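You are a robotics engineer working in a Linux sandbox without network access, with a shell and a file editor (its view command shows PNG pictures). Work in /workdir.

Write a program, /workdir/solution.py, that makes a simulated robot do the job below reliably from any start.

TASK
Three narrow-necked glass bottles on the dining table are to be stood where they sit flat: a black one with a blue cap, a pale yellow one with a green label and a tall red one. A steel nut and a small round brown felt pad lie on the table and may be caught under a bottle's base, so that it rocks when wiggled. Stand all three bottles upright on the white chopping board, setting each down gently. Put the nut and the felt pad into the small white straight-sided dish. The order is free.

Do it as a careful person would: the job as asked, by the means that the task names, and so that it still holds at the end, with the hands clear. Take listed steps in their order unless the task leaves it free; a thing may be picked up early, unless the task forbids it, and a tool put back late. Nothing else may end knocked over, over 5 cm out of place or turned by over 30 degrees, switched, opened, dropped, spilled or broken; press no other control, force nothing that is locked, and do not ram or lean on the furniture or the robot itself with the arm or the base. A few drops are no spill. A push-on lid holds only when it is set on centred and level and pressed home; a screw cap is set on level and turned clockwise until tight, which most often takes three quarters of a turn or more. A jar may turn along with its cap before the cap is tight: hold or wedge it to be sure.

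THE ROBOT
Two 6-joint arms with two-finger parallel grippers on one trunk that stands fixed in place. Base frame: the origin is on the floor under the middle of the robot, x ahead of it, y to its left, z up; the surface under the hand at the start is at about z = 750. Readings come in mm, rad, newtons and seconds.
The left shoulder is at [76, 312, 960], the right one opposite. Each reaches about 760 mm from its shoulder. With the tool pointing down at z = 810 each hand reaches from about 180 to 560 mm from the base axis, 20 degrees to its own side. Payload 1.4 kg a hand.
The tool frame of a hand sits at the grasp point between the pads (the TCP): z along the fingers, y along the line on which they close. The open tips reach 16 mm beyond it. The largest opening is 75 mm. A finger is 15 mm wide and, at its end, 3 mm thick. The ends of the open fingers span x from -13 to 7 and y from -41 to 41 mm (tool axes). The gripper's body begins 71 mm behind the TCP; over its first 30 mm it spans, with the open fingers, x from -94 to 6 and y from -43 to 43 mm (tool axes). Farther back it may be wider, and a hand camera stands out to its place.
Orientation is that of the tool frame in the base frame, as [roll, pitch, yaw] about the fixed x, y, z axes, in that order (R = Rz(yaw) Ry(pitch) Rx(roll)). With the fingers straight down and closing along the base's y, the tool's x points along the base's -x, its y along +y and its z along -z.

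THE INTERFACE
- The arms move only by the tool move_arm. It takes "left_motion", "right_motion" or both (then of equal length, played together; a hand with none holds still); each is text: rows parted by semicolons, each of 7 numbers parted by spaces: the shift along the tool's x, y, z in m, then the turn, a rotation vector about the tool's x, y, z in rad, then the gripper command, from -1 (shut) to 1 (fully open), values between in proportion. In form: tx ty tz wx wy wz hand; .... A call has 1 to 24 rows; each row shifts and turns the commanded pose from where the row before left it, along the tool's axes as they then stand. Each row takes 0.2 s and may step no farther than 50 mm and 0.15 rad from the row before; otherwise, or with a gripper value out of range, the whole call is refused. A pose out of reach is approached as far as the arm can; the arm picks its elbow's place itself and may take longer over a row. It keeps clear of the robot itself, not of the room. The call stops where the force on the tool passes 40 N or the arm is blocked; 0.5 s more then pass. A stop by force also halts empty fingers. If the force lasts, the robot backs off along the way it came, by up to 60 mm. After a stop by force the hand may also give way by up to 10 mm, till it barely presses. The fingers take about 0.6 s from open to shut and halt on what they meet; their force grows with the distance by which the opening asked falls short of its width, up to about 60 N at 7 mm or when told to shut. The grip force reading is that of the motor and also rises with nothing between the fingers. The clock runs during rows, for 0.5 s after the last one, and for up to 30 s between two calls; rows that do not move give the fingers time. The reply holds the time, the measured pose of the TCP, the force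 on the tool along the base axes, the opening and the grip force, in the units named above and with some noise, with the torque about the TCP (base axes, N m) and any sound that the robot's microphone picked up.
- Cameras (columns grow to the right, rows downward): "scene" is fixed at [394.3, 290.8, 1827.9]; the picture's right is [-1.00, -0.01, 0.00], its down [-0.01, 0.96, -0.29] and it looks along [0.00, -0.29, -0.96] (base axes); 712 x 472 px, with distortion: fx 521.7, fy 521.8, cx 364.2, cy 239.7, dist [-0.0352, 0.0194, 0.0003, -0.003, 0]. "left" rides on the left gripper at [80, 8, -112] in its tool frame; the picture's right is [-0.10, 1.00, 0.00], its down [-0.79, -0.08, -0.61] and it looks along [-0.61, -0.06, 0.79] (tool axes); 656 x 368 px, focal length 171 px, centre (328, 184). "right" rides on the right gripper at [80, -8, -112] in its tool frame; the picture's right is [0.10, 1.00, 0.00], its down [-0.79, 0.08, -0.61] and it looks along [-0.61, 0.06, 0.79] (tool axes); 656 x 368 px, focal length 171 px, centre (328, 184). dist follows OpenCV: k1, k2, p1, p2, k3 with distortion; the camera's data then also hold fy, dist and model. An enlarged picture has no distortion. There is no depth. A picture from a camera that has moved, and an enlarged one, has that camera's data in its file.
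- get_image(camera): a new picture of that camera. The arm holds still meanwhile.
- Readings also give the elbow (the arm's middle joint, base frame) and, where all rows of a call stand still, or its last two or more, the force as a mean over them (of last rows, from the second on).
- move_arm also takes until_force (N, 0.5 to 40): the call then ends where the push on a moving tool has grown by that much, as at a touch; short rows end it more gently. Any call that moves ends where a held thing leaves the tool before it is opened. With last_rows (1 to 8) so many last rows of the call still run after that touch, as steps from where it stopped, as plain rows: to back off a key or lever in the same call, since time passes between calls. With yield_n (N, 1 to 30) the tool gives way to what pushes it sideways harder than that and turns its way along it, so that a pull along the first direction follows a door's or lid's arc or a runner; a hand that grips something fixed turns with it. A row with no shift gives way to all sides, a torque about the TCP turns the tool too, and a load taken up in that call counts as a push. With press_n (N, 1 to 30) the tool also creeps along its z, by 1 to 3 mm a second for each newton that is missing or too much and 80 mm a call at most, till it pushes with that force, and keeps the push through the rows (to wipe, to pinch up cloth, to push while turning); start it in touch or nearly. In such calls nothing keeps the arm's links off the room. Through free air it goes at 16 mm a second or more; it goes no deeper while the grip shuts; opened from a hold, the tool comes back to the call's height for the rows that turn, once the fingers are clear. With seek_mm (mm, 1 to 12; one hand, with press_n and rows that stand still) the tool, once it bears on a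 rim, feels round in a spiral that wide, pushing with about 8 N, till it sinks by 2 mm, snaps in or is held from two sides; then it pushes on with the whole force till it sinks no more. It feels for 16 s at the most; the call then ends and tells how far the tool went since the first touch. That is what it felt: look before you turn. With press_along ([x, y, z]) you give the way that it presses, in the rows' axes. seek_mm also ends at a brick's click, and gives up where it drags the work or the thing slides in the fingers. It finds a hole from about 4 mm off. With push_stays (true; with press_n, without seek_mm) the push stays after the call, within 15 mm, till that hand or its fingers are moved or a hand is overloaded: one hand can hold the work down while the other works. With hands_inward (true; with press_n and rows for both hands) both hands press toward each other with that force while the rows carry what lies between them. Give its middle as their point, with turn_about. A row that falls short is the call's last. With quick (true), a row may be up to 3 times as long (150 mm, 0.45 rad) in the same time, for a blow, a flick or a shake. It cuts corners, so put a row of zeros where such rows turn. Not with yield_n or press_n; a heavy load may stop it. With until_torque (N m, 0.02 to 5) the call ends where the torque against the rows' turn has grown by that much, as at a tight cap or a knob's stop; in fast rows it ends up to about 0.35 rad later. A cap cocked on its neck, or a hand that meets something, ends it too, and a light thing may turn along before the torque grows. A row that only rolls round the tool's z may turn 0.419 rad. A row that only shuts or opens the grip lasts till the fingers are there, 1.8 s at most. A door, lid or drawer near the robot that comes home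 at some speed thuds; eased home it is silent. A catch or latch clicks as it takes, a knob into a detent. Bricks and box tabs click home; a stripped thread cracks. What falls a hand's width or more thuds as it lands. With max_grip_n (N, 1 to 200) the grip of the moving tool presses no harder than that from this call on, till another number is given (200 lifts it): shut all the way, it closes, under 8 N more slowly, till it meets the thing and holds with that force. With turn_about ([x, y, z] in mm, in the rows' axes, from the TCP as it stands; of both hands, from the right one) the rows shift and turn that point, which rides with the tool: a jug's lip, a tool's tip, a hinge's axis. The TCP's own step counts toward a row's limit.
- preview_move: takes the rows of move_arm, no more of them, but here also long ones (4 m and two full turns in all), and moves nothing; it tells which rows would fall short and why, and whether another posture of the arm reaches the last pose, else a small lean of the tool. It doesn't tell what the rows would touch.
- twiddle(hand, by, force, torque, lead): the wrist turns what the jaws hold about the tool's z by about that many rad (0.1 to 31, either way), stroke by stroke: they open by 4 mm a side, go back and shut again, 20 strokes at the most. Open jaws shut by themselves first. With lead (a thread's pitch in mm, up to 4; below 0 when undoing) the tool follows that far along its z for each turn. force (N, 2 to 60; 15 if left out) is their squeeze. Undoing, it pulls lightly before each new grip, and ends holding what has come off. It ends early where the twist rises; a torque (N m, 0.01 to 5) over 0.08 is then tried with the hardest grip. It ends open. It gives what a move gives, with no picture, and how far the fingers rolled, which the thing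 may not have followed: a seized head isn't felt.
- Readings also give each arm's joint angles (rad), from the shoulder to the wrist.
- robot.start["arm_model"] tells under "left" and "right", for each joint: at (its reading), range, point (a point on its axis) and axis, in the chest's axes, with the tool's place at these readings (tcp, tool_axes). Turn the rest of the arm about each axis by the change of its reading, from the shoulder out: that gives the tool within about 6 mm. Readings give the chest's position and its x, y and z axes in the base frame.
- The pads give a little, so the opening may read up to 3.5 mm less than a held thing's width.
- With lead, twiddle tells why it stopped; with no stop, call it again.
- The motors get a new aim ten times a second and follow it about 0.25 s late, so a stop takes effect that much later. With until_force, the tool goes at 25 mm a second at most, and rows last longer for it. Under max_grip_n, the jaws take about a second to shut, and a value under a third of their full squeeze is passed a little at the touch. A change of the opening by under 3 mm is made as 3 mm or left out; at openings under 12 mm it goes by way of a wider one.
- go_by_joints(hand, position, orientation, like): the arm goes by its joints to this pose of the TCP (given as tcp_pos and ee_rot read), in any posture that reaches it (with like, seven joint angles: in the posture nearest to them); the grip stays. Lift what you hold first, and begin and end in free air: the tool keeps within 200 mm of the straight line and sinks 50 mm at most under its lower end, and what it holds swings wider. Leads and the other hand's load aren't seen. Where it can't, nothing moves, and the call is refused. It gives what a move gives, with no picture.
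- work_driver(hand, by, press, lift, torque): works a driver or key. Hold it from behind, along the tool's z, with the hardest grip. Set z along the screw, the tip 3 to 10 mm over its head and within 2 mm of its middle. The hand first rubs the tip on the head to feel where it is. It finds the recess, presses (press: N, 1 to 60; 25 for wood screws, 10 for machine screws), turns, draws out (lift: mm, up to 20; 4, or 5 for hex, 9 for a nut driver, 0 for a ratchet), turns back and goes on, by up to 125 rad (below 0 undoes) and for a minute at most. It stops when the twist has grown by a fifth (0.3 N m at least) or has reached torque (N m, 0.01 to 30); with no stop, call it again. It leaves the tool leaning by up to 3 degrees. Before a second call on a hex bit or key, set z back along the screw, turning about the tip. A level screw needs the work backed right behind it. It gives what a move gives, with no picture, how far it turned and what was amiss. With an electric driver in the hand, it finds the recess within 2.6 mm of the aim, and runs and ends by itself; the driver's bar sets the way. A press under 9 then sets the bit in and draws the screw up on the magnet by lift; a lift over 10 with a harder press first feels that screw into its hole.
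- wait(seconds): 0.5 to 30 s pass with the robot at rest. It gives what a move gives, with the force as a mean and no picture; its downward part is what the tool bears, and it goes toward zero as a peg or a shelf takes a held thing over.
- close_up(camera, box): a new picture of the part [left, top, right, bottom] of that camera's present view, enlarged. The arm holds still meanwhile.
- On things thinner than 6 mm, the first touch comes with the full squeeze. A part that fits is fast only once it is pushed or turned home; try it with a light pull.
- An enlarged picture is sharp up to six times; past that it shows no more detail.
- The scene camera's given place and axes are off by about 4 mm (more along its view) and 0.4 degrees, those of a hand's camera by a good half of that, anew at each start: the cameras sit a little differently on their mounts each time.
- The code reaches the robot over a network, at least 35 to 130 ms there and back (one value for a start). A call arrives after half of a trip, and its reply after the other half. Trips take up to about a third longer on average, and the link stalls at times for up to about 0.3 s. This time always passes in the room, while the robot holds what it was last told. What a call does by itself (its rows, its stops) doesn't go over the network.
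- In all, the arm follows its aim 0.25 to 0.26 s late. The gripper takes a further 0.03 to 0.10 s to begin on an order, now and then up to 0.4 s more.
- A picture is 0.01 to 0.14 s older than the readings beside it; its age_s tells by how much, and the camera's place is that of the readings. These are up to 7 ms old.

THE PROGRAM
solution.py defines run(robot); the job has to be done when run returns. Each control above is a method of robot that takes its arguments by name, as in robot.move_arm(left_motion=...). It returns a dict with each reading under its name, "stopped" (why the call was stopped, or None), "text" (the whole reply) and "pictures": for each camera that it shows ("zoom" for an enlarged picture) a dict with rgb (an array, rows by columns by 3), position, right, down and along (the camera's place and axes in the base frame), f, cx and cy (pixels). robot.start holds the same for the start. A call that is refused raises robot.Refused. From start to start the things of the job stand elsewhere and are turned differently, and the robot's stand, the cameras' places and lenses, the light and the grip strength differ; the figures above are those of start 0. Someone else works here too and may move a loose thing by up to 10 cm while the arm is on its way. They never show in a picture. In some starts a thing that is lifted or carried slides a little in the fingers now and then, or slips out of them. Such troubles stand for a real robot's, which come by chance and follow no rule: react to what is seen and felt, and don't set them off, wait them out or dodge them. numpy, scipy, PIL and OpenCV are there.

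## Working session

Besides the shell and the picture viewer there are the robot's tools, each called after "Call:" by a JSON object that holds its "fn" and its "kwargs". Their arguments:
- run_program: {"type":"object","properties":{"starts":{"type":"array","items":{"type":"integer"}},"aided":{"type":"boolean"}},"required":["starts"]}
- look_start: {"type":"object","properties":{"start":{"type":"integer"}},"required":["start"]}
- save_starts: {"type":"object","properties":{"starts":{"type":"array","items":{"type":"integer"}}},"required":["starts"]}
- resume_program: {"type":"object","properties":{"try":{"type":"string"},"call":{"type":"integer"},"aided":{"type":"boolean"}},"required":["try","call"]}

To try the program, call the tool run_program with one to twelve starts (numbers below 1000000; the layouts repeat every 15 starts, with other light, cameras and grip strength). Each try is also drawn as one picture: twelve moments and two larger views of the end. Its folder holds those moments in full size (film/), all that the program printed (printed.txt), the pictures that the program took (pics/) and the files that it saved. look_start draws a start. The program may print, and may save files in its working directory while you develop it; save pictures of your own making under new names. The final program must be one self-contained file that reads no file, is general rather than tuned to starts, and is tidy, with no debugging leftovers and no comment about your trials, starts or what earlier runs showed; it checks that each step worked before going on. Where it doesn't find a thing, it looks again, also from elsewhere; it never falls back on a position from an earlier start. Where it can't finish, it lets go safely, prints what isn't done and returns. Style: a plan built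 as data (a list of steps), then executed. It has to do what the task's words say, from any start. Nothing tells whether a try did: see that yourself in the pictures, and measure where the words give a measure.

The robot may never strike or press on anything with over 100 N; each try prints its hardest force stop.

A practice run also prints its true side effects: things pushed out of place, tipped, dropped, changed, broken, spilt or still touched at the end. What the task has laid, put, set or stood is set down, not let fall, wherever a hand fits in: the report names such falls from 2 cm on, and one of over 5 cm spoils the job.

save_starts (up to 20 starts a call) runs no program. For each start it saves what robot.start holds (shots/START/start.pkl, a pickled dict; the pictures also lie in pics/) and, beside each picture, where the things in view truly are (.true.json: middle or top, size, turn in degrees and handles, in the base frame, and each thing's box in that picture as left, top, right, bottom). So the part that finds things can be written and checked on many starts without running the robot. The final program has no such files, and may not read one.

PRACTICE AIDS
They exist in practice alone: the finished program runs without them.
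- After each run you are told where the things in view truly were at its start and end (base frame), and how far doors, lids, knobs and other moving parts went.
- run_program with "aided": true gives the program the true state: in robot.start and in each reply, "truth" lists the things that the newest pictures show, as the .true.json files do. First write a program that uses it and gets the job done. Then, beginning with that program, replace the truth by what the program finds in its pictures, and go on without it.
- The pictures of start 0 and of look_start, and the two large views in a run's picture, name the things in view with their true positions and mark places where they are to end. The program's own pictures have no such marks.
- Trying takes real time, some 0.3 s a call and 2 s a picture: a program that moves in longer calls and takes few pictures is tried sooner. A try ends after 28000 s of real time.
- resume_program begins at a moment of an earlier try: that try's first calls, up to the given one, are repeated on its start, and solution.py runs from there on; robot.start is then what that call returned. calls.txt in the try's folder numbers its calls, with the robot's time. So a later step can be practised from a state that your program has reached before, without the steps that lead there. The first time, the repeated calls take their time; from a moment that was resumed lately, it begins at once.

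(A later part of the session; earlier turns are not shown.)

```bash
cd /workdir && ls -la . src dev && cat src/10_head.py src/20_kin.py
```

```text
.:
total 5284
drwxr-xr-x  9 agent agent    4096 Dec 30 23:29 .
drwxr-xr-x 22 root  root     4096 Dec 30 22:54 ..
drwxr-xr-x  2 agent agent    4096 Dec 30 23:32 __pycache__
drwxr-xr-x  2 agent agent    4096 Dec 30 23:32 dev
-rw-r--r--  1 agent agent   12104 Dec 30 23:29 m0.png
-rw-r--r--  1 agent agent 1865799 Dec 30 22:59 m1.png
-rw-r--r--  1 agent agent 1985560 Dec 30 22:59 m2.png
-rw-r--r--  1 agent agent 1460026 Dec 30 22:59 m3.png
drwxr-xr-x  2 agent agent    4096 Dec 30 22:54 pics
drwxr-xr-x 11 agent agent    4096 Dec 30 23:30 runs
drwxr-xr-x 17 agent agent    4096 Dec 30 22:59 shots
-rw-r--r--  1 agent agent   40545 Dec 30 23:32 solution.py
drwxr-xr-x  2 agent agent    4096 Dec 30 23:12 src
drwxr-xr-x  3 agent agent    4096 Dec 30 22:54 start0

dev:
total 68
drwxr-xr-x 2 agent agent 4096 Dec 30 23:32 .
drwxr-xr-x 9 agent agent 4096 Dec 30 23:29 ..
-rw-r--r-- 1 agent agent 1713 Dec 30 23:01 a1.py
-rw-r--r-- 1 agent agent  716 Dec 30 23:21 base.py
-rw-r--r-- 1 agent agent 1694 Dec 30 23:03 e1.py
-rw-r--r-- 1 agent agent 1598 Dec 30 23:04 e2.py
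-rw-r--r-- 1 agent agent 6618 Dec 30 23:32 e3.py
-rw-r--r-- 1 agent agent 1305 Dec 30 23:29 e4.py
-rw-r--r-- 1 agent agent 1408 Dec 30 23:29 fr.py
-rw-r--r-- 1 agent agent 2443 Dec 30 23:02 kin.py
-rw-r--r-- 1 agent agent 2666 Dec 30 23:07 manh.py
-rw-r--r-- 1 agent agent  179 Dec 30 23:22 mk3.sh
-rw-r--r-- 1 agent agent  536 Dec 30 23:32 plans.py
-rw-r--r-- 1 agent agent 1530 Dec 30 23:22 rec.py
-rw-r--r-- 1 agent agent 1791 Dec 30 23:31 t.py
-rw-r--r-- 1 agent agent  638 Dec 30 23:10 truth.py

src:
total 48
drwxr-xr-x 2 agent agent  4096 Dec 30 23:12 .
drwxr-xr-x 9 agent agent  4096 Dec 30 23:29 ..
-rw-r--r-- 1 agent agent  1582 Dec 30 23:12 10_head.py
-rw-r--r-- 1 agent agent  5568 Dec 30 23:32 20_kin.py
-rw-r--r-- 1 agent agent 13611 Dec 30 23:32 30_plan.py
-rw-r--r-- 1 agent agent  3962 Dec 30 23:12 40_cam.py
-rw-r--r-- 1 agent agent  7036 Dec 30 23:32 60_hand.py
"""Stand three bottles on the chopping board and put the nut and the felt pad in the dish.

The fixed camera surveys the table, a planner turns the survey into a list of steps, and
each step is guided by a hand camera and checked afterwards.  Units: mm, rad, base frame.
"""
import itertools
from collections import namedtuple

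import cv2
import numpy as np
from scipy import ndimage
from scipy.optimize import least_squares, minimize
from scipy.spatial.transform import Rotation, Slerp

UP = np.array([0.0, 0.0, 1.0])
TABLE = 750.0

Bottle = namedtuple("Bottle", "radius height")
BOTTLES = {"black bottle": Bottle(25, 170), "yellow bottle": Bottle(28, 190), "red bottle": Bottle(34, 250)}
Small = namedtuple("Small", "radius height")
SMALLS = {"nut": Small(7.5, 6.5), "felt pad": Small(11, 4)}
CAP_RADIUS, CAP_HEIGHT = 16.0, 20.0
BOARD_HALF, BOARD_HEIGHT = np.array([140.0, 100.0]), 11.0
BOARD_HOLE = 98.0  # the hand hole lies beyond this, along the board from its middle
DISH_RADIUS, DISH_HEIGHT, DISH_FLOOR = 42.0, 45.0, 6.0


class Trouble(Exception):
    """A step did not work out; the hand has let go or is empty."""


def unit(v):
    return v / np.linalg.norm(v, axis=-1, keepdims=True)


def rotation(vector):
    return Rotation.from_rotvec(vector).as_matrix()


def rotation_vector(matrix):
    return Rotation.from_matrix(matrix).as_rotvec()


def at_height(xy, z):
    xy = np.asarray(xy, float)[..., :2]
    return np.concatenate([xy, np.broadcast_to(z, xy.shape[:-1])[..., None]], -1)


def heading(angle):
    return np.stack([np.cos(angle), np.sin(angle)], -1)


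# ---------------------------------------------------------------- the arms' geometry

ARM_BASE = {"left": np.array([60.0, 300.0, 960.0]), "right": np.array([60.0, -300.0, 960.0])}
SHOULDER, UPPER_ARM, FOREARM, FOREARM_BEND, WRIST = 20.0, 264.0, 252.2, 0.2402, 74.0
TOOL_LENGTH, TOOL_OFFSET, TIP, FULL_OPENING = 166.3, 44.0, 16.0, 75.0
JOINT_LOW = np.array([-2.0, -1.536, 0.035, -1.536, -1.536, -2.059])
JOINT_HIGH = np.array([2.0, 2.059, 3.054, 1.536, 1.536, 2.059])
STAND_EDGE = np.array([150.0, 860.0])  # x and z of the upper front edge of the robot's stand
TUCKED = np.array([0.0, -0.12, 1.6, 1.42, 0.0, 0.0])
PARK_SWING = {"left": 1.25, "right": -1.25}


def tool_axes(yaw, pitch):
    """Tool axes (columns) with the fingers pitched down by pitch and closing level."""
    yaw, pitch = np.broadcast_arrays(yaw, pitch)
    z = at_height(heading(yaw) * np.cos(pitch)[..., None], -np.sin(pitch))
    y = at_height(heading(yaw + np.pi / 2), 0.0)
    return np.stack([np.cross(y, z), y, z], -1)


def arm_points(hand, q):
    """Shoulder, elbow, wrist, TCP and tool axes for joint angles q (..., 6)."""
    out = at_height(heading(q[..., 0]), 0.0)

    def leaning(angle):
        return np.sin(angle)[..., None] * out + np.cos(angle)[..., None] * UP

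    shoulder = ARM_BASE[hand] + SHOULDER * out
    elbow = shoulder + UPPER_ARM * leaning(q[..., 1])
    wrist = elbow + FOREARM * leaning(q[..., 1] + q[..., 2] - FOREARM_BEND)
    link = leaning(q[..., 1:4].sum(-1))
    hinge = np.cross(link, np.cross(UP, out))
    z = link * np.cos(q[..., 4:5]) + np.cross(hinge, link) * np.sin(q[..., 4:5])
    x = -hinge * np.cos(q[..., 5:6]) - np.cross(z, hinge) * np.sin(q[..., 5:6])
    tcp = wrist + WRIST * link + TOOL_LENGTH * z + TOOL_OFFSET * x
    return shoulder, elbow, wrist, tcp, np.stack([x, np.cross(z, x), z], -1)


def joints_for(hand, tcp, axes):
    """Joint angles for tool poses, and the reach left over (below 0: out of reach)."""
    x, z = axes[..., 0], axes[..., 2]
    centre = tcp - TOOL_LENGTH * z - TOOL_OFFSET * x - ARM_BASE[hand]
    swing = np.arctan2(centre[..., 1], centre[..., 0])
    out = at_height(heading(swing), 0.0)
    lean = np.arctan2((z * out).sum(-1), z[..., 2]) % (2 * np.pi)
    link = np.sin(lean)[..., None] * out + np.cos(lean)[..., None] * UP
    span = centre - WRIST * link - SHOULDER * out
    length = np.linalg.norm(span, axis=-1)
    at_shoulder = np.arccos(np.clip((UPPER_ARM**2 + length**2 - FOREARM**2) / (2 * UPPER_ARM * length), -1, 1))
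    at_elbow = np.arccos(np.clip((UPPER_ARM**2 + FOREARM**2 - length**2) / (2 * UPPER_ARM * FOREARM), -1, 1))
    q1 = np.arctan2((span * out).sum(-1), span[..., 2]) - at_shoulder
    q2 = np.pi - at_elbow + FOREARM_BEND
    hinge = np.cross(link, np.cross(UP, out))
    q4 = np.arctan2((np.cross(link, z) * hinge).sum(-1), (link * z).sum(-1))
    q5 = np.arctan2(-(np.cross(hinge, x) * z).sum(-1), -(hinge * x).sum(-1))
    return np.stack([swing, q1, q2, lean - q1 - q2, q4, q5], -1), UPPER_ARM + FOREARM - length


def hand_spheres(opening):
    """Spheres (x, y, z, radius in tool axes) that wrap the hand and its camera."""
    finger = [(-1, 1, 9, 7), (-7, 4, -6, 12), (-5, 8, -26, 13), (-25, 8, -24, 13), (-8, 13, -50, 16),
              (-36, 12, -45, 16), (-62, 13, -50, 15), (-86, 14, -57, 14)]
    body = [(-16, 24, -78, 26), (-72, 24, -80, 28)]
    pairs = [(x, y + opening / 2, z, r) for x, y, z, r in finger] + body
    middle = [(-44, 0, -112, 34), (-44, 0, -160, 40), (-80, 0, -168, 38), (-44, 0, -205, 40),
              (5, 0, -115, 14), (30, 0, -115, 14), (55, 0, -115, 14), (84, 0, -115, 26)]
    return np.array(pairs + [(x, -y, z, r) for x, y, z, r in pairs] + middle, float)


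def arm_spheres(hand, q, opening=FULL_OPENING):
    """Centres and radii of spheres round the hand and, as the last six, round the forearm."""
    _, elbow, wrist, tcp, axes = arm_points(hand, q)
    spheres = hand_spheres(opening)
    forearm = wrist[..., None, :] + np.linspace(0, 1, 6)[:, None] * (elbow - wrist)[..., None, :]
    centres = np.concatenate([tcp[..., None, :] + spheres[:, :3] @ np.swapaxes(axes, -1, -2), forearm], -2)
    return centres, np.concatenate([spheres[:, 3], np.full(6, 48.0)])


def clearance(hand, q, posts, opening=FULL_OPENING):
    """Least gap between the arm at q (..., 6) and upright posts (x, y, radius, top)."""
    if len(posts) == 0:
        return np.full(q.shape[:-1], 999.0)
    centres, radii = arm_spheres(hand, q, opening)
    aside = np.hypot(centres[..., 0, None] - posts[:, 0], centres[..., 1, None] - posts[:, 1]) - posts[:, 2]
    above = centres[..., 2, None] - posts[:, 3]
    gap = np.hypot(np.maximum(aside, 0), np.maximum(above, 0)) + np.minimum(np.maximum(aside, above), 0)
    return (gap.min(-1) - radii).min(-1)


def own_clearance(hand, q):
    """Least gap between the hand and the robot's own upper arm, shoulder and stand."""
    centres, radii = arm_spheres(hand, q)
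    centres, radii = centres[..., :-6, :], radii[:-6]
    shoulder, elbow = (point[..., None, :] for point in arm_points(hand, q)[:2])
    along = np.clip(((centres - shoulder) * (elbow - shoulder)).sum(-1, keepdims=True) / UPPER_ARM**2, 0, 1)
    upper_arm = np.linalg.norm(centres - shoulder - along * (elbow - shoulder), axis=-1) - 52
    offset = centres - ARM_BASE[hand]
    mount = np.hypot(np.linalg.norm(offset[..., :2], axis=-1), np.maximum(offset[..., 2], 0)) - 70
    stand = np.linalg.norm(np.maximum(centres[..., ::2] - STAND_EDGE, 0), axis=-1) - 10
    return (np.minimum(np.minimum(upper_arm, mount), stand) - radii).min(-1)
```

```bash
cd /workdir && cat src/30_plan.py src/40_cam.py
```

```text
# ---------------------------------------------------------------- planning

GRIP_DEPTH = 17.0  # the TCP grips a bottle this far under the top of its cap
BOTTLE_VIEW = 80.0  # stand-off along the fingers from which the hand camera looks at a cap
CARRY_GAP = 12.0  # a carried bottle passes this far above the board
SMALL_VIEW = 70.0  # height of the fingertips for looking at a small thing or at the dish
SMALL_OPENING = 50.0
SPOT_GAP = 40.0  # room wanted between bottles on the board
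NO_GO = 1000.0

Board = namedtuple("Board", "centre yaw")  # yaw points from the middle toward the hand hole
BottleStep = namedtuple("BottleStep", "name hand pitch pick_yaw place_yaw spot cost")
SmallStep = namedtuple("SmallStep", "name hand pick_yaw pick_pitch drop_yaw drop_pitch cost")


class Layout:
    """What a survey found: places by name, the board, and posts for everything else."""

    def __init__(self, places, board, clutter):
        self.places, self.board, self.clutter = places, board, clutter

    def moved(self, name, xy):
        return Layout({**self.places, name: np.asarray(xy)}, self.board, self.clutter)

    def to_board(self, xy):
        along = heading(self.board.yaw)
        return (xy - self.board.centre) @ np.array([along, [-along[1], along[0]]]).T

    def from_board(self, uv):
        along = heading(self.board.yaw)
        return self.board.centre + uv @ np.array([along, [-along[1], along[0]]])

    def board_margin(self, xy):
        """Distance from a point to the nearest edge of the board's flat part; below 0 outside."""
        u, v = np.moveaxis(self.to_board(xy), -1, 0)
        return np.minimum(np.minimum(u + BOARD_HALF[0], BOARD_HOLE - u), BOARD_HALF[1] - abs(v))

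    def foot_level(self, xy):
        on_board = np.all(abs(self.to_board(xy)) < BOARD_HALF)
        return TABLE + BOARD_HEIGHT * on_board

    def done(self, name):
        if name not in self.places:
            return False
        if name in BOTTLES:
            return self.board_margin(self.places[name]) > BOTTLES[name].radius + 3
        return "dish" in self.places and np.linalg.norm(self.places[name] - self.places["dish"]) < DISH_RADIUS - 4

    def posts(self, *leave_out):
        """The standing things as upright cylinders: x, y, radius, top."""
        posts = []
        for name, xy in self.places.items():
            if name in leave_out:
                continue
            if name in BOTTLES:
                radius, top = BOTTLES[name].radius, self.foot_level(xy) + BOTTLES[name].height
                posts += [(*xy, radius, top - 90), (*xy, radius / 2 + 9, top - 68), (*xy, CAP_RADIUS, top)]
            elif name == "dish":
                posts.append((*xy, DISH_RADIUS, TABLE + DISH_HEIGHT))
        return np.array(posts).reshape(-1, 4)

    def clutter_near(self, points, distance):
        apart = np.linalg.norm(self.clutter[:, None, :2] - np.reshape(points, (-1, 2)), axis=-1)
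        return self.clutter[apart.min(1) < distance]


def shortfall(value, wanted):
    return np.maximum(0.0, 1 - value / wanted) ** 2


def pose_cost(hand, tcp, axes, posts, clutter, opening=FULL_OPENING):
    """Cost of a run of poses (last but one axis): nearness to the arm's limits and to things."""
    q, slack = joints_for(hand, tcp, axes)
    margin = np.minimum(q - JOINT_LOW, JOINT_HIGH - q).min(-1)
    gap = np.minimum(clearance(hand, q, posts, opening), own_clearance(hand, q))
    cost = 20 * shortfall(slack, 30) + 20 * shortfall(margin, 0.3) + 60 * shortfall(gap, 30)
    cost += 10 * np.minimum(shortfall(clearance(hand, q, clutter, opening), 20), 2)
    return (cost + NO_GO * ((slack < 5) | (margin < 0.08) | (gap < 2))).max(-1)


def along_path(corners, step):
    """Evenly spaced points along a polyline."""
    corners = np.asarray(corners, float)
    run = np.concatenate([[0], np.cumsum(np.linalg.norm(np.diff(corners, axis=0), axis=1))])
    stations = np.linspace(0, run[-1], int(run[-1] / step) + 2)
    return np.stack([np.interp(stations, run, axis) for axis in corners.T], -1)


def low_path(start, end, radius, posts, clutter):
    """Path over the table, with one bend at most, for something of that radius; and its cost."""
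    span = end - start
    across = unit(np.array([-span[1], span[0]]) + 1e-9)
    bends = np.array([start + t * span + s * across for t in (0.1, 0.3, 0.5, 0.7, 0.9) for s in range(-160, 161, 20)])
    t = np.linspace(0, 1, 16)[:, None, None]
    points = np.concatenate([start + t * (bends - start), bends + t * (end - bends)])

    def gap_to(things):
        if len(things) == 0:
            return np.full(points.shape[:2], 999.0)
        return (np.linalg.norm(points[:, :, None] - things[:, :2], axis=-1) - things[:, 2]).min(-1) - radius

    gap = gap_to(posts)
    length = np.linalg.norm(bends - start, axis=1) + np.linalg.norm(end - bends, axis=1)
    tightest = min(6.0, gap[0, 0] - 1, gap[-1, 0] - 1)
    cost = length / 40 + 100 * shortfall(gap, 40).mean(0) + NO_GO * (gap.min(0) < tightest)
    cost += 40 * np.minimum(shortfall(gap_to(clutter), 25), 2).mean(0)
    best = cost.argmin()
    return np.array([start, bends[best], end]), cost[best]


def bottle_path(layout, name, start, spot):
    """Path for a carried bottle and the level of its foot: just over the board where there is room."""
    posts, clutter = layout.posts(name), layout.clutter_near([start, (start + spot) / 2, spot], 220)
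    options = []
    for level, extra in ((TABLE + BOARD_HEIGHT + CARRY_GAP, 0), (TABLE + DISH_HEIGHT + 20, 60)):
        path, cost = low_path(start, spot, BOTTLES[name].radius, posts[posts[:, 3] > level - 10], clutter)
        options.append((cost + extra, level, path))
    return min(options, key=lambda option: option[0])


def bearing(hand, xy):
    offset = xy - ARM_BASE[hand][:2]
    return np.arctan2(offset[..., 1], offset[..., 0])


def carry_yaws(hand, points, first, last):
    """Tool yaws along a path: they follow the arm's swing and go over from first to last."""
    swing = bearing(hand, points[:, :2])
    return swing + np.linspace(first - swing[0], last - swing[-1], len(points))


def plan_bottle(layout, name, spot):
    """The cheapest way to take one bottle to a spot."""
    start, grip = layout.places[name], BOTTLES[name].height - GRIP_DEPTH
    path_cost, level, path = bottle_path(layout, name, start, spot)
    posts, clutter = layout.posts(name), layout.clutter_near(path, 200)
    pitches, turns = np.radians([10, 20, 30, 40, 50, 60]), np.radians([0, 15, -15, 30, -30, 45, -45, 60, -60])
    back = np.array([0, 0.5, 1])[:, None] * BOTTLE_VIEW
    points = at_height(along_path(path, 25), level + grip)
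    best = None
    for hand in ARM_BASE:
        ends = []
        for xy, foot in ((start, layout.foot_level(start)), (spot, TABLE + BOARD_HEIGHT)):
            yaws = bearing(hand, xy) + turns
            axes = np.repeat(tool_axes(yaws, pitches[:, None])[:, :, None], len(back), 2)
            cost = pose_cost(hand, at_height(xy, foot + grip) - back * axes[..., 2], axes, posts, clutter)
            cost += 4 * abs(turns)
            ends.append((yaws[cost.argmin(1)], cost.min(1)))
        for pitch, pick_yaw, pick_cost, place_yaw, place_cost in zip(pitches, *ends[0], *ends[1]):
            cost = path_cost + pick_cost + place_cost + 6 * abs(pitch - np.radians(33))
            if best is None or cost < best.cost:
                axes = tool_axes(carry_yaws(hand, points, pick_yaw, place_yaw), pitch)
                cost += pose_cost(hand, points, axes, posts, clutter, 2 * CAP_RADIUS)
                if best is None or cost < best.cost:
                    best = BottleStep(name, hand, pitch, pick_yaw, place_yaw, spot, cost)
    return best


def spot_sets(layout, names, count):
    """Promising and mutually different sets of spots on the board, one spot for each name."""
    grid = np.array([(u, v) for u in np.arange(-100, 61, 16.0) for v in np.arange(-60, 61, 20.0)])
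    grid = layout.from_board(grid)
    standing = [other for other in BOTTLES if other not in names and layout.done(other)]
    cost = np.zeros((len(grid),) * len(names))
    for i, name in enumerate(names):
        radius, start = BOTTLES[name].radius, layout.places[name]
        margin = layout.board_margin(grid) - radius
        own = 60 * shortfall(margin, 32) + NO_GO * (margin < 10) + np.linalg.norm(grid - start, axis=1) / 40
        own += np.maximum(0, np.linalg.norm(grid - ARM_BASE["left" if start[1] > 0 else "right"][:2], axis=1) - 600) / 10
        for other in standing:
            gap = np.linalg.norm(grid - layout.places[other], axis=1) - radius - BOTTLES[other].radius
            own += 60 * shortfall(gap, SPOT_GAP) + NO_GO * (gap < 10)
        cost += own.reshape([-1 if k == i else 1 for k in range(len(names))])
        for j in range(i):
            gap = np.linalg.norm(grid[:, None] - grid, axis=-1) - radius - BOTTLES[names[j]].radius
            pair = 60 * shortfall(gap, SPOT_GAP) + NO_GO * (gap < 10)
            cost += pair.reshape([len(grid) if k in (i, j) else 1 for k in range(len(names))])
    sets = []
    for flat in np.argsort(cost, axis=None)[:3000]:
        spots = grid[list(np.unravel_index(flat, cost.shape))]
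        if cost.flat[flat] >= NO_GO or len(sets) == count:
            break
        if all(np.linalg.norm(spots - other, axis=1).max() > 35 for other in sets):
            sets.append(spots)
    return [dict(zip(names, spots)) for spots in sets]


def plan_bottles(layout, names):
    """Steps for the named bottles, in the order and to the spots that leave the most room."""
    best, best_cost = [], np.inf
    for spots in spot_sets(layout, names, 5) if names else []:
        known = {}
        for order in itertools.permutations(names):
            state, steps = layout, []
            for i, name in enumerate(order):
                key = (name, frozenset(order[:i]))
                if key not in known:
                    known[key] = plan_bottle(state, name, spots[name])
                steps.append(known[key])
                state = state.moved(name, spots[name])
                if sum(step.cost for step in steps) >= best_cost:
                    break
            else:
                best, best_cost = steps, sum(step.cost for step in steps)
    return [step for step in best if step.cost < NO_GO]


def tcp_over(point, axes):
    """The TCP that puts the middle of the fingertips over a point, their lowest corner at its level."""
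    return point - TIP * axes[..., 2] + 7 * abs(axes[..., 2, 0])[..., None] * UP


def drop_point(dish, yaw, pitch):
    """Where the fingertips go so that the wedge of the fingers is centred in the dish."""
    return dish - 30 * np.tan(pitch - np.radians(67))[..., None] * heading(yaw)


def plan_small(layout, name):
    """The cheapest way to take the nut or the pad to the dish."""
    start, dish = layout.places[name], layout.places["dish"]
    clutter = layout.clutter_near([start, dish], 200)
    turns, rises = np.radians(np.arange(-105, 106, 15)), np.array([0, 0.5, 1]) * SMALL_VIEW
    best = None
    for hand in ARM_BASE:
        ends = []
        for xy, pitches, weight in ((start, [90, 82, 74, 65, 55, 45], 60), (dish, [76, 68, 84, 60, 50], 10)):
            pitch, turn = (a.ravel() for a in np.meshgrid(np.radians(pitches), turns))
            yaw = bearing(hand, xy) + turn
            axes = np.repeat(tool_axes(yaw, pitch)[:, None], len(rises), 1)
            if xy is start:
                tips, posts, opening = at_height(xy, layout.foot_level(xy)), layout.posts(), SMALL_OPENING
            else:
                tips, posts, opening = at_height(drop_point(xy, yaw, pitch), TABLE + 10)[:, None], layout.posts("dish"), 30
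            cost = pose_cost(hand, tcp_over(tips + rises[:, None] * UP, axes), axes, posts, clutter, opening)
            cost += 3 * abs(turn) + weight * abs(pitch - pitch[0])
            ends += [(yaw[cost.argmin()], pitch[cost.argmin()], cost.min())]
        cost = ends[0][2] + ends[1][2]
        if best is None or cost < best.cost:
            best = SmallStep(name, hand, *ends[0][:2], *ends[1][:2], cost)
    return best


def make_plan(layout, names):
    """The list of steps for the named things: bottles first, as they may stand on the small ones."""
    steps = plan_bottles(layout, [name for name in names if name in BOTTLES])
    for step in steps:
        layout = layout.moved(step.name, step.spot)
    if "dish" in layout.places:
        steps += [plan_small(layout, name) for name in names if name in SMALLS]
    return [step for step in steps if step.cost < NO_GO]


def route(hand, first, last, posts):
    """Joint angles along the freest of a few ways from one posture to another."""
    def raised(q, by):
        tcp, axes = arm_points(hand, q)[3:]
        higher, slack = joints_for(hand, tcp + by * UP, axes)
        return [higher] if slack > 3 and np.all((higher > JOINT_LOW + 0.05) & (higher < JOINT_HIGH - 0.05)) else []

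    def exits(q):
        tucked = np.concatenate([q[:1], TUCKED[1:]])
        return [up + tuck for up in ([], raised(q, 60), raised(q, 130), raised(q, 200)) for tuck in ([], [tucked])]

    best, best_cost = None, np.inf
    for leave, arrive in itertools.product(exits(first), exits(last)):
        q = along_path([first, *leave, *arrive[::-1], last], 0.06)
        cost = 0.1 * len(q)
        for gap, wanted in ((clearance(hand, q, posts), 70), (own_clearance(hand, q), 25)):
            cost += 10 * shortfall(gap, wanted).sum() + NO_GO * (gap.min() < min(8, gap[0], gap[-1]) - 1)
        if cost < best_cost:
            best, best_cost = q, cost
    return best


# ---------------------------------------------------------------- pictures

class View:
    """A picture with its camera; twist turns the camera about a pivot to where it truly is."""

    def __init__(self, picture, twist=np.eye(3), pivot=np.zeros(3)):
        self.rgb = np.ascontiguousarray(picture["rgb"])
        self.position = pivot + twist @ (np.asarray(picture["position"], float) - pivot)
        self.axes = np.array([picture[key] for key in ("right", "down", "along")], float) @ twist.T
        self.focal = np.array([picture["f"], picture.get("fy", picture["f"])], float)
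        self.centre = np.array([picture["cx"], picture["cy"]], float) - 0.5
        self.dist = np.asarray(picture.get("dist", np.zeros(5)), float)
        self.size = np.array(self.rgb.shape[1::-1])

    def project(self, points):
        local = (np.asarray(points) - self.position) @ self.axes.T
        x, y = np.moveaxis(local[..., :2] / np.maximum(local[..., 2:], 1e-3), -1, 0)
        k1, k2, p1, p2, k3 = self.dist
        r2 = np.minimum(x * x + y * y, 2.0)
        radial = 1 + r2 * (k1 + r2 * (k2 + r2 * k3))
        return np.stack([x * radial + 2 * p1 * x * y + p2 * (r2 + 2 * x * x),
                         y * radial + 2 * p2 * x * y + p1 * (r2 + 2 * y * y)], -1) * self.focal + self.centre

    def rays(self, pixels):
        flat = (np.reshape(pixels, (-1, 1, 2)) - self.centre) / self.focal
        flat = cv2.undistortPoints(flat, np.eye(3), self.dist).reshape(np.shape(pixels))
        return at_height(flat, 1.0) @ self.axes

    def on_level(self, pixels, z):
        rays = self.rays(pixels)
        return self.position + rays * (z - self.position[2]) / rays[..., 2:]

    def sees(self, points, border=0):
        pixels = self.project(points)
        return np.all((pixels >= border) & (pixels <= self.size - 1 - border), -1)

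    def sample(self, image, points):
        """Values of an image of this view at points (rows, columns, 3)."""
        pixels = np.clip(self.project(points), -1e4, 1e4).astype(np.float32)
        return cv2.remap(image, pixels, None, cv2.INTER_LINEAR, borderMode=cv2.BORDER_REPLICATE)

    def box_around(self, point, reach, zoom=6.0):
        """Box for a close-up that shows everything within reach of a point."""
        pixels = self.project(point + reach * np.concatenate([np.eye(3), -np.eye(3), self.axes, -self.axes]))
        low, high = pixels.min(0), pixels.max(0)
        half = np.clip(((high - low) / self.size).max(), 1 / zoom, 1) * self.size / 2
        middle = np.clip((low + high) / 2, half, self.size - half)
        return [int(round(v)) for v in (*(middle - half), *(middle + half))]


def room_twist(view, guess, room_yaw=0.0):
    """The turn of the camera that lines up the picture's straight edges with the room's three axes."""
    grey = (16 * np.sqrt(cv2.cvtColor(view.rgb, cv2.COLOR_RGB2GRAY).astype(np.float32))).astype(np.uint8)
    found = cv2.createLineSegmentDetector(cv2.LSD_REFINE_STD, 1.0).detect(grey)[0]
    ends = np.zeros((0, 2, 2)) if found is None else found.reshape(-1, 2, 2).astype(float)
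    length = np.linalg.norm(ends[:, 0] - ends[:, 1], axis=1)
    middle = ends.mean(1) / view.size
    keep = (length > 14) & ~((abs(middle[:, 0] - 0.5) < 0.22) & (middle[:, 1] > 0.55))
    if keep.sum() < 20:
        return guess
    rays, length = view.rays(ends[keep]), length[keep]
    room = rotation(room_yaw * UP).T

    def misses(turn):
        normals = np.cross(rays.mean(1)[:, None], room @ rotation(turn))
        normals /= np.linalg.norm(normals @ view.axes[:2].T, axis=-1, keepdims=True)
        return abs(np.einsum("nkj,nj->nk", normals, rays[:, 0])).min(1) * view.focal[0]

    turn = rotation_vector(guess)
    for angle, loss in ((0.06, "cauchy"), (0.03, "cauchy"), (0.015, "arctan"), (0.008, "arctan")):
        scale = np.maximum(angle * length / 2, 0.25)
        turn = least_squares(lambda t: misses(t) / scale, turn, loss=loss).x
    return rotation(turn)
```

```bash
cd /workdir && cat src/60_hand.py dev/truth.py dev/rec.py dev/e3.py dev/mk3.sh dev/base.py
```

```text
# ---------------------------------------------------------------- moving a hand

STIFFNESS = np.array([80.0, 80.0, 80.0, 10.0, 10.0, 10.0])  # N m a rad
DEAD_BAND = np.array([3.0, 8.0, 8.0, 6.0, 3.0, 4.0]) / 1000  # rad by which friction holds a joint back


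def sag_per_newton(hand, q):
    """How far each joint's command has to lead for one newton hanging from the TCP."""
    height = arm_points(hand, q + 1e-4 * np.vstack([np.zeros(6), np.eye(6)]))[3][:, 2]
    return (height[1:] - height[0]) / 0.1 / STIFFNESS


class Hand:
    """One arm.  Poses given to it are true ones: it allows for sag, friction and the twist of its readings."""

    def __init__(self, robot, name):
        self.robot, self.name, self.reading = robot, name, robot.start
        self.twist = np.eye(3)  # from the tool's axes as read to the true ones
        self.load = 0.0  # newtons that the arm is told to bear
        self.opening = FULL_OPENING
        self.sync()

    def sync(self):
        self.aim, self.goal = self.read_pose(), self.joints
        self.offset, self.drift = np.zeros(6), np.zeros(6)

    def read(self, key):
        return self.reading[f"{self.name}_{key}"]

    def read_pose(self):
        return np.array(self.read("tcp_pos"), float), Rotation.from_euler("xyz", self.read("ee_rot")).as_matrix()

    @property
    def tcp(self):
        return self.read_pose()[0]

    @property
    def axes(self):
        return self.twist @ self.read_pose()[1]

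    @property
    def joints(self):
        return joints_for(self.name, *self.read_pose())[0]

    def deflection(self):
        return joints_for(self.name, *self.aim)[0] - self.joints - DEAD_BAND * self.drift

    def borne(self):
        """The weight that hangs from the hand, told by how far the joints give; below 0 it presses down."""
        sag = sag_per_newton(self.name, self.joints) / DEAD_BAND
        return sag @ ((self.deflection() - self.offset) / DEAD_BAND) / (sag @ sag)

    def send(self, rows, **options):
        """Run rows of shift (mm) and turn."""
        grip = 2 * self.opening / FULL_OPENING - 1
        text = "; ".join(" ".join(f"{v:.6f}" for v in (*row[:3] / 1000, *row[3:], grip)) for row in rows)
        self.reading = self.robot.move_arm(**{f"{self.name}_motion": text}, **options)
        if self.reading["stopped"]:
            self.sync()
            raise Trouble(f"the {self.name} arm was stopped: {self.reading['stopped']}")

    def follow(self, way, speed, load=None):
        """Pass through joint angles, easing in and out, while the load goes over to a new value."""
        way = np.vstack([self.goal, way])
        loads = np.linspace(self.load, self.load if load is None else load, len(way))
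        points, axes = arm_points(self.name, way)[3:]
        turns = Rotation.from_matrix(axes)
        effort = np.max([np.linalg.norm(np.diff(points, axis=0), axis=1) / (0.2 * speed), abs(np.diff(loads)) / 0.8,
                         (turns[:-1].inv() * turns[1:]).magnitude() / np.clip(speed / 1200, 0.03, 0.115)], 0)
        run = np.concatenate([[0], np.cumsum(effort + 1e-6)])
        calls = int(np.ceil(run[-1] / 22))
        count = int(np.ceil(run[-1] / calls)) + (2 if run[-1] > 2 else 1)
        pace = np.minimum(3, np.minimum(np.arange(1, count + 1), np.arange(count, 0, -1)))
        self.goal = self.joints
        for call in range(calls):
            rows = []
            for station in (call + np.cumsum(pace) / pace.sum()) / calls * run[-1]:
                q = np.array([np.interp(station, run, joint) for joint in way.T])
                self.drift = np.clip(self.drift + (q - self.goal) / 0.002, -1, 1)
                self.goal, self.load = q, np.interp(station, run, loads)
                lead = self.offset + DEAD_BAND * self.drift + self.load * sag_per_newton(self.name, q)
                point, frame = arm_points(self.name, q + lead)[3:]
                rows.append(np.concatenate([(point - self.aim[0]) @ self.aim[1], rotation_vector(self.aim[1].T @ frame)]))
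                self.aim = point, frame
            self.send(rows)
            if abs(self.joints - self.goal).max() > 0.2:
                self.sync()
                raise Trouble(f"the {self.name} arm does not follow")

    def learn(self):
        """In free air: take up what the model of the joints leaves over."""
        if self.load:
            self.load = max(0.01, self.borne())
        left_over = self.deflection() - self.load * sag_per_newton(self.name, self.joints)
        self.offset += 0.4 * (np.clip(left_over, -0.03, 0.03) - self.offset)

    def move(self, points, axes, speed=120, load=None):
        """Straight lines through poses, the last of which may be in touch with something."""
        points = np.vstack([arm_points(self.name, self.goal)[3], points])
        axes = np.broadcast_to(self.twist.T @ axes, (len(points) - 1, 3, 3))
        turns = Rotation.from_matrix(np.concatenate([[arm_points(self.name, self.goal)[4]], axes]))
        stations = np.linspace(0, len(points) - 1, max(9, 3 * len(points)))[1:]
        dense = np.stack([np.interp(stations, range(len(points)), axis) for axis in points.T], -1)
        way, slack = joints_for(self.name, dense, Slerp(range(len(points)), turns)(stations).as_matrix())
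        if slack.min() < -3:
            raise Trouble(f"that is out of the {self.name} arm's reach")
        self.follow(np.clip(way, JOINT_LOW + 0.02, JOINT_HIGH - 0.02), speed, load)

    def go(self, points, axes, speed=120, tolerance=np.inf):
        """A move that ends in free air, corrected until it is within tolerance of its end."""
        self.move(points, axes, speed)
        self.learn()
        point, axes = np.reshape(points, (-1, 3))[-1], np.reshape(axes, (-1, 3, 3))[-1]
        for _ in range(3):
            if np.linalg.norm(point - self.tcp) < tolerance:
                break
            self.move(point, axes, 40)
            self.learn()

    def set_grip(self, opening, force=200):
        """Open or shut the fingers; returns the opening that they came to."""
        self.opening = float(np.clip(opening, 0, FULL_OPENING))
        self.send(np.zeros((2, 6)), max_grip_n=force)
        return self.read("opening")

    def travel(self, q, posts):
        """Go to a posture by the joints, round or over the posts."""
        self.twist = np.eye(3)
        self.follow(route(self.name, self.goal, q, posts)[1:], 200)
        self.learn()

    def park(self, posts):
        self.travel(np.concatenate([[PARK_SWING[self.name]], TUCKED[1:]]), posts)

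    def look(self):
        """A picture of the hand camera, which also tells how the hand is truly turned."""
        picture = self.robot.get_image(camera=self.name)["pictures"][self.name]
        self.twist = room_twist(View(picture), self.twist)
        return View(picture, self.twist, self.tcp)

    def close_up(self, view, point, reach):
        picture = self.robot.close_up(camera=self.name, box=view.box_around(point, reach))["pictures"]["zoom"]
        return View(picture, self.twist, self.tcp)


TRUE_NAMES = {"soy sauce bottle": "black bottle", "salad dressing bottle": "yellow bottle", "rosehip syrup bottle": "red bottle", "steel nut": "nut", "felt pad": "felt pad", "ramekin": "dish"}
def true_layout(truth):
    places, clutter, board = {}, [], None
    for t in truth:
        if t['name'] in TRUE_NAMES: places[TRUE_NAMES[t['name']]] = np.array(t['centre'][:2])
        elif t['name'] == 'chopping board': board = Board(np.array(t['centre'][:2]), np.radians(t['yaw']))
        else: clutter.append((*t['centre'][:2], max(t['size'][:2])/2, t['foot_top_z'][1]))
    return Layout(places, board, np.array(clutter).reshape(-1, 4))
import pickle, time
np.set_printoptions(precision=1, suppress=True, linewidth=200)
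LOG = open('log.txt', 'w')
def log(*a):
    print(*a, file=LOG, flush=True)
class Rec:
    def __init__(self, robot):
        self.r, self.start, self.Refused = robot, robot.start, robot.Refused
        self.n, self.meta, self.tag, self.truth = 0, [], None, {}
        self.last = {k: v for k, v in robot.start.items() if k not in ('pictures', 'arm_model', 'text')}
        self.keep(robot.start); self.spent = {}; self.t0 = time.time()
    def keep(self, r):
        for t in r.get('truth', []): self.truth[t['name']] = t
    def __getattr__(self, name):
        def call(**kw):
            t0 = time.time(); r = getattr(self.r, name)(**kw); self.spent[name] = self.spent.get(name, 0)+time.time()-t0; self.n += 1; self.keep(r)
            if 'time' in r: self.last = {k: v for k, v in r.items() if k not in ('pictures', 'text', 'truth')}
            self.meta.append(dict(n=self.n, call=name, kw=kw, tag=self.tag, last=self.last, truth=dict(self.truth), text=r['text'][:300] if r['stopped'] else None))
            if r['stopped']: log('   STOP', self.n, r['stopped'])
            snd = [l for l in r['text'].split('\n') if 'sound' in l.lower() or 'heard' in l.lower()]
            if snd: log('   SOUND', self.n, snd)
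            return r
        return call
    def save(self):
        log('real', round(time.time()-self.t0), {k: round(v) for k, v in self.spent.items()}, 'calls', self.n)
        pickle.dump(self.meta, open('meta.pkl', 'wb'))
INV = {v: k for k, v in TRUE_NAMES.items()}
def run(robot):
    robot = Rec(robot)
    try: main(robot)
    finally: robot.save()
def main(robot):
    hands = {h: Hand(robot, h) for h in ARM_BASE}
    T = lambda n: robot.truth[INV[n]]
    def st(hand, tag, name):
        t = T(name)
        log(f'{robot.n:3d} {tag:8s}', hand.tcp, 'err', hand.tcp-arm_points(hand.name, hand.goal)[3], ((hand.joints-hand.goal)*1000).round().astype(int), f'w {hand.load:.1f} {hand.borne():.1f} op', hand.read('opening'), 'tw', np.degrees(rotation_vector(hand.twist)), '|', np.array(t['centre']).astype(int), t['tilt'])
    def survey(tiles):
        robot.tag = 'scene'
        v = View(robot.get_image(camera='scene')['pictures']['scene'])
        if tiles:
            robot.tag = 'tile'
            for x in range(0, 712-230, 158):
                for y in range(0, 472-150, 105):
                    P = v.on_level(np.array([[x+i*237, y+j*157] for i in (.25, .5, .75) for j in (.25, .5, .75)], float), TABLE)
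                    if np.any((P[:, 0] > 260) & (P[:, 0] < 600) & (abs(P[:, 1]+20) < 360)):
                        robot.close_up(camera='scene', box=[x, y, x+237, y+157])
        return true_layout(list(robot.truth.values()))
    for h in hands.values():
        q = h.joints
        h.follow(along_path([q, np.r_[q[0], TUCKED[1:]], np.r_[PARK_SWING[h.name], TUCKED[1:]]], .06)[1:], 200)
    layout = survey(True)
    todo = [*BOTTLES, *SMALLS]
    for _ in range(8):
        plan = make_plan(layout, [n for n in todo if not layout.done(n) and T(n)['tilt'] < 30 or n in SMALLS and not layout.done(n)])
        if not plan: break
        s = plan[0]
        log(s.name, s.hand, np.round(np.degrees([v for v in s[2:6] if np.ndim(v) == 0])), s[5] if np.ndim(s[5]) else '', round(s.cost))
        hand = hands[s.hand]; name = s.name
        try:
          if name in BOTTLES:
            H = BOTTLES[name].height
            axes = tool_axes(s.pick_yaw, s.pitch)
            goal = lambda: at_height(T(name)['centre'], T(name)['foot_top_z'][1]-GRIP_DEPTH)
            g = goal()
            def check():
                if np.linalg.norm(goal()-g) > 8: raise Trouble('moved')
            hand.travel(joints_for(s.hand, g-BOTTLE_VIEW*axes[:, 2], axes)[0], layout.posts())
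            robot.tag = ('cap_far', name); v = hand.look(); hand.close_up(v, g, 70); st(hand, 'view', name); check()
            hand.go(g-40*axes[:, 2], axes)
            robot.tag = ('cap_near', name); hand.close_up(hand.look(), g, 40); st(hand, 'near', name); check()
            hand.go(g, axes, 60, 3); st(hand, 'at', name); check()
            robot.tag = ('cap_at', name); hand.close_up(hand.look(), g, 40)
            hand.set_grip(0); st(hand, 'shut', name)
            g = hand.tcp; axes = hand.axes
            load = {25: 3.3, 28: 3.9, 34: 6.}[BOTTLES[name].radius]
            for k in range(8):
                hand.move(g+5*UP, axes, 40, load); st(hand, 'take', name)
                if hand.tcp[2]-g[2] > 3: break
                load = hand.borne()+1
            hand.learn()
            _, level, path = bottle_path(layout, name, g[:2], s.spot)
            pts = at_height(along_path(path, 20), g[2]+level-TABLE)
            hand.go(pts[0], axes, 50, 4); st(hand, 'lifted', name)
            robot.tag = ('cap_lifted', name); v = hand.look(); st(hand, 'lifted', name)
            turn = lambda yaw: rotation((np.asarray(yaw)[..., None]-s.pick_yaw)*UP)@axes
            hand.go(pts, turn(carry_yaws(s.hand, pts, s.pick_yaw, s.place_yaw)), 100); st(hand, 'carried', name)
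            robot.tag = ('cap_over', name); v = hand.look(); hand.close_up(v, hand.tcp, 40); st(hand, 'over', name)
            robot.tag = ('scene_over', name); robot.get_image(camera='scene')
            axes = turn(s.place_yaw)
            hand.go(pts[-1], axes, 40, 3); st(hand, 'righted', name)
            down = at_height(pts[-1], g[2]+BOARD_HEIGHT)
            hand.move(down, axes, 15); st(hand, 'down', name)
            hand.move(down, axes, 15, 0.); st(hand, 'unloaded', name)
            hand.set_grip(60); st(hand, 'open', name)
            hand.go(hand.tcp-BOTTLE_VIEW*axes[:, 2], axes, 80); st(hand, 'back', name)
          else:
            axes = tool_axes(s.pick_yaw, s.pick_pitch)
            c = np.array(T(name)['centre'])
            def check():
                if np.linalg.norm(T(name)['centre']-c) > 8: raise Trouble('moved')
            goal = lambda up: tcp_over(at_height(c, TABLE+up), axes)
            hand.opening = SMALL_OPENING
            hand.travel(joints_for(s.hand, goal(SMALL_VIEW), axes)[0], layout.posts())
            robot.tag = ('small_far', name); v = hand.look(); hand.close_up(v, c, 60); st(hand, 'view', name); check()
            hand.go(goal(15), axes, 80, 3)
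            robot.tag = ('small_near', name); v = hand.look(); hand.close_up(v, c, 25); st(hand, 'near', name); check()
            g = goal(0)
            hand.move(goal(-7), axes, 25); st(hand, 'down', name); check()
            robot.tag = ('small_down', name); v = hand.look(); hand.close_up(v, c, 25)
            hand.set_grip(0, 20); st(hand, 'shut', name)
            hand.go(g+20*UP, axes, 50); st(hand, 'lifted', name)
            robot.tag = ('small_held', name); v = hand.look(); hand.close_up(v, hand.tcp+14*axes[:, 2], 25)
            hand.go(g+60*UP, axes, 80)
            axes = tool_axes(s.drop_yaw, s.drop_pitch)
            goal = lambda up: tcp_over(at_height(drop_point(np.array(T('dish')['centre'][:2]), s.drop_yaw, s.drop_pitch), TABLE+up), axes)
            hand.go(goal(60), axes, 120); st(hand, 'over', name)
            robot.tag = ('dish_over', name); v = hand.look(); hand.close_up(v, np.array(T('dish')['centre']), 70)
            hand.go(goal(52), axes, 40, 3); st(hand, 'over', name)
            hand.move(goal(5), axes, 40); st(hand, 'down', name)
            hand.set_grip(hand.read('opening')+7); st(hand, 'open', name)
            hand.go(goal(70), axes, 80); st(hand, 'up', name); st(hand, 'up', 'dish')
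            robot.tag = ('dish_after', name); v = hand.look(); hand.close_up(v, np.array(T('dish')['centre']), 60)
        except Trouble as e:
            log('TROUBLE', e); st(hand, 'trouble', name)
            robot.tag = ('trouble', name); hand.look(); robot.get_image(camera='scene')
            hand.move(hand.tcp, hand.axes, 40, 0.); st(hand, 'trouble', name)
            hand.set_grip(60); hand.go(hand.tcp-70*hand.axes[:, 2], hand.axes); st(hand, 'trouble', name)
        hand.opening = 75
        hand.park(true_layout(list(robot.truth.values())).posts())
        layout = survey(False)
    survey(True)
cd /workdir; cat src/10_head.py src/20_kin.py src/30_plan.py src/40_cam.py src/60_hand.py dev/truth.py dev/rec.py dev/e3.py > solution.py; python3 -m py_compile solution.py; date
import pickle,json,time,glob,os
for f in ['src/10_head.py','src/20_kin.py','src/30_plan.py','src/40_cam.py','dev/truth.py']: exec(open('/workdir/'+f).read())
np.set_printoptions(precision=2,suppress=True,linewidth=190)
def load_pic(run,n):
    f=glob.glob(f'{run}/pics/{n+1:03d}_*.png')[0]
    p=json.load(open(f[:-4]+'.json')); p['rgb']=cv2.cvtColor(cv2.imread(f),cv2.COLOR_BGR2RGB); return p
def rpose(r,h): return np.array(r[h+'_tcp_pos'],float),Rotation.from_euler('xyz',r[h+'_ee_rot']).as_matrix()
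def jac(h,q):
    p,R=arm_points(h,q)[3:]; J=np.zeros((6,6))
    for i in range(6):
        p2,R2=arm_points(h,q+1e-5*np.eye(6)[i])[3:]; J[:3,i]=(p2-p)/1e-5/1000; J[3:,i]=rotation_vector(R2@R.T)/1e-5
    return J
```

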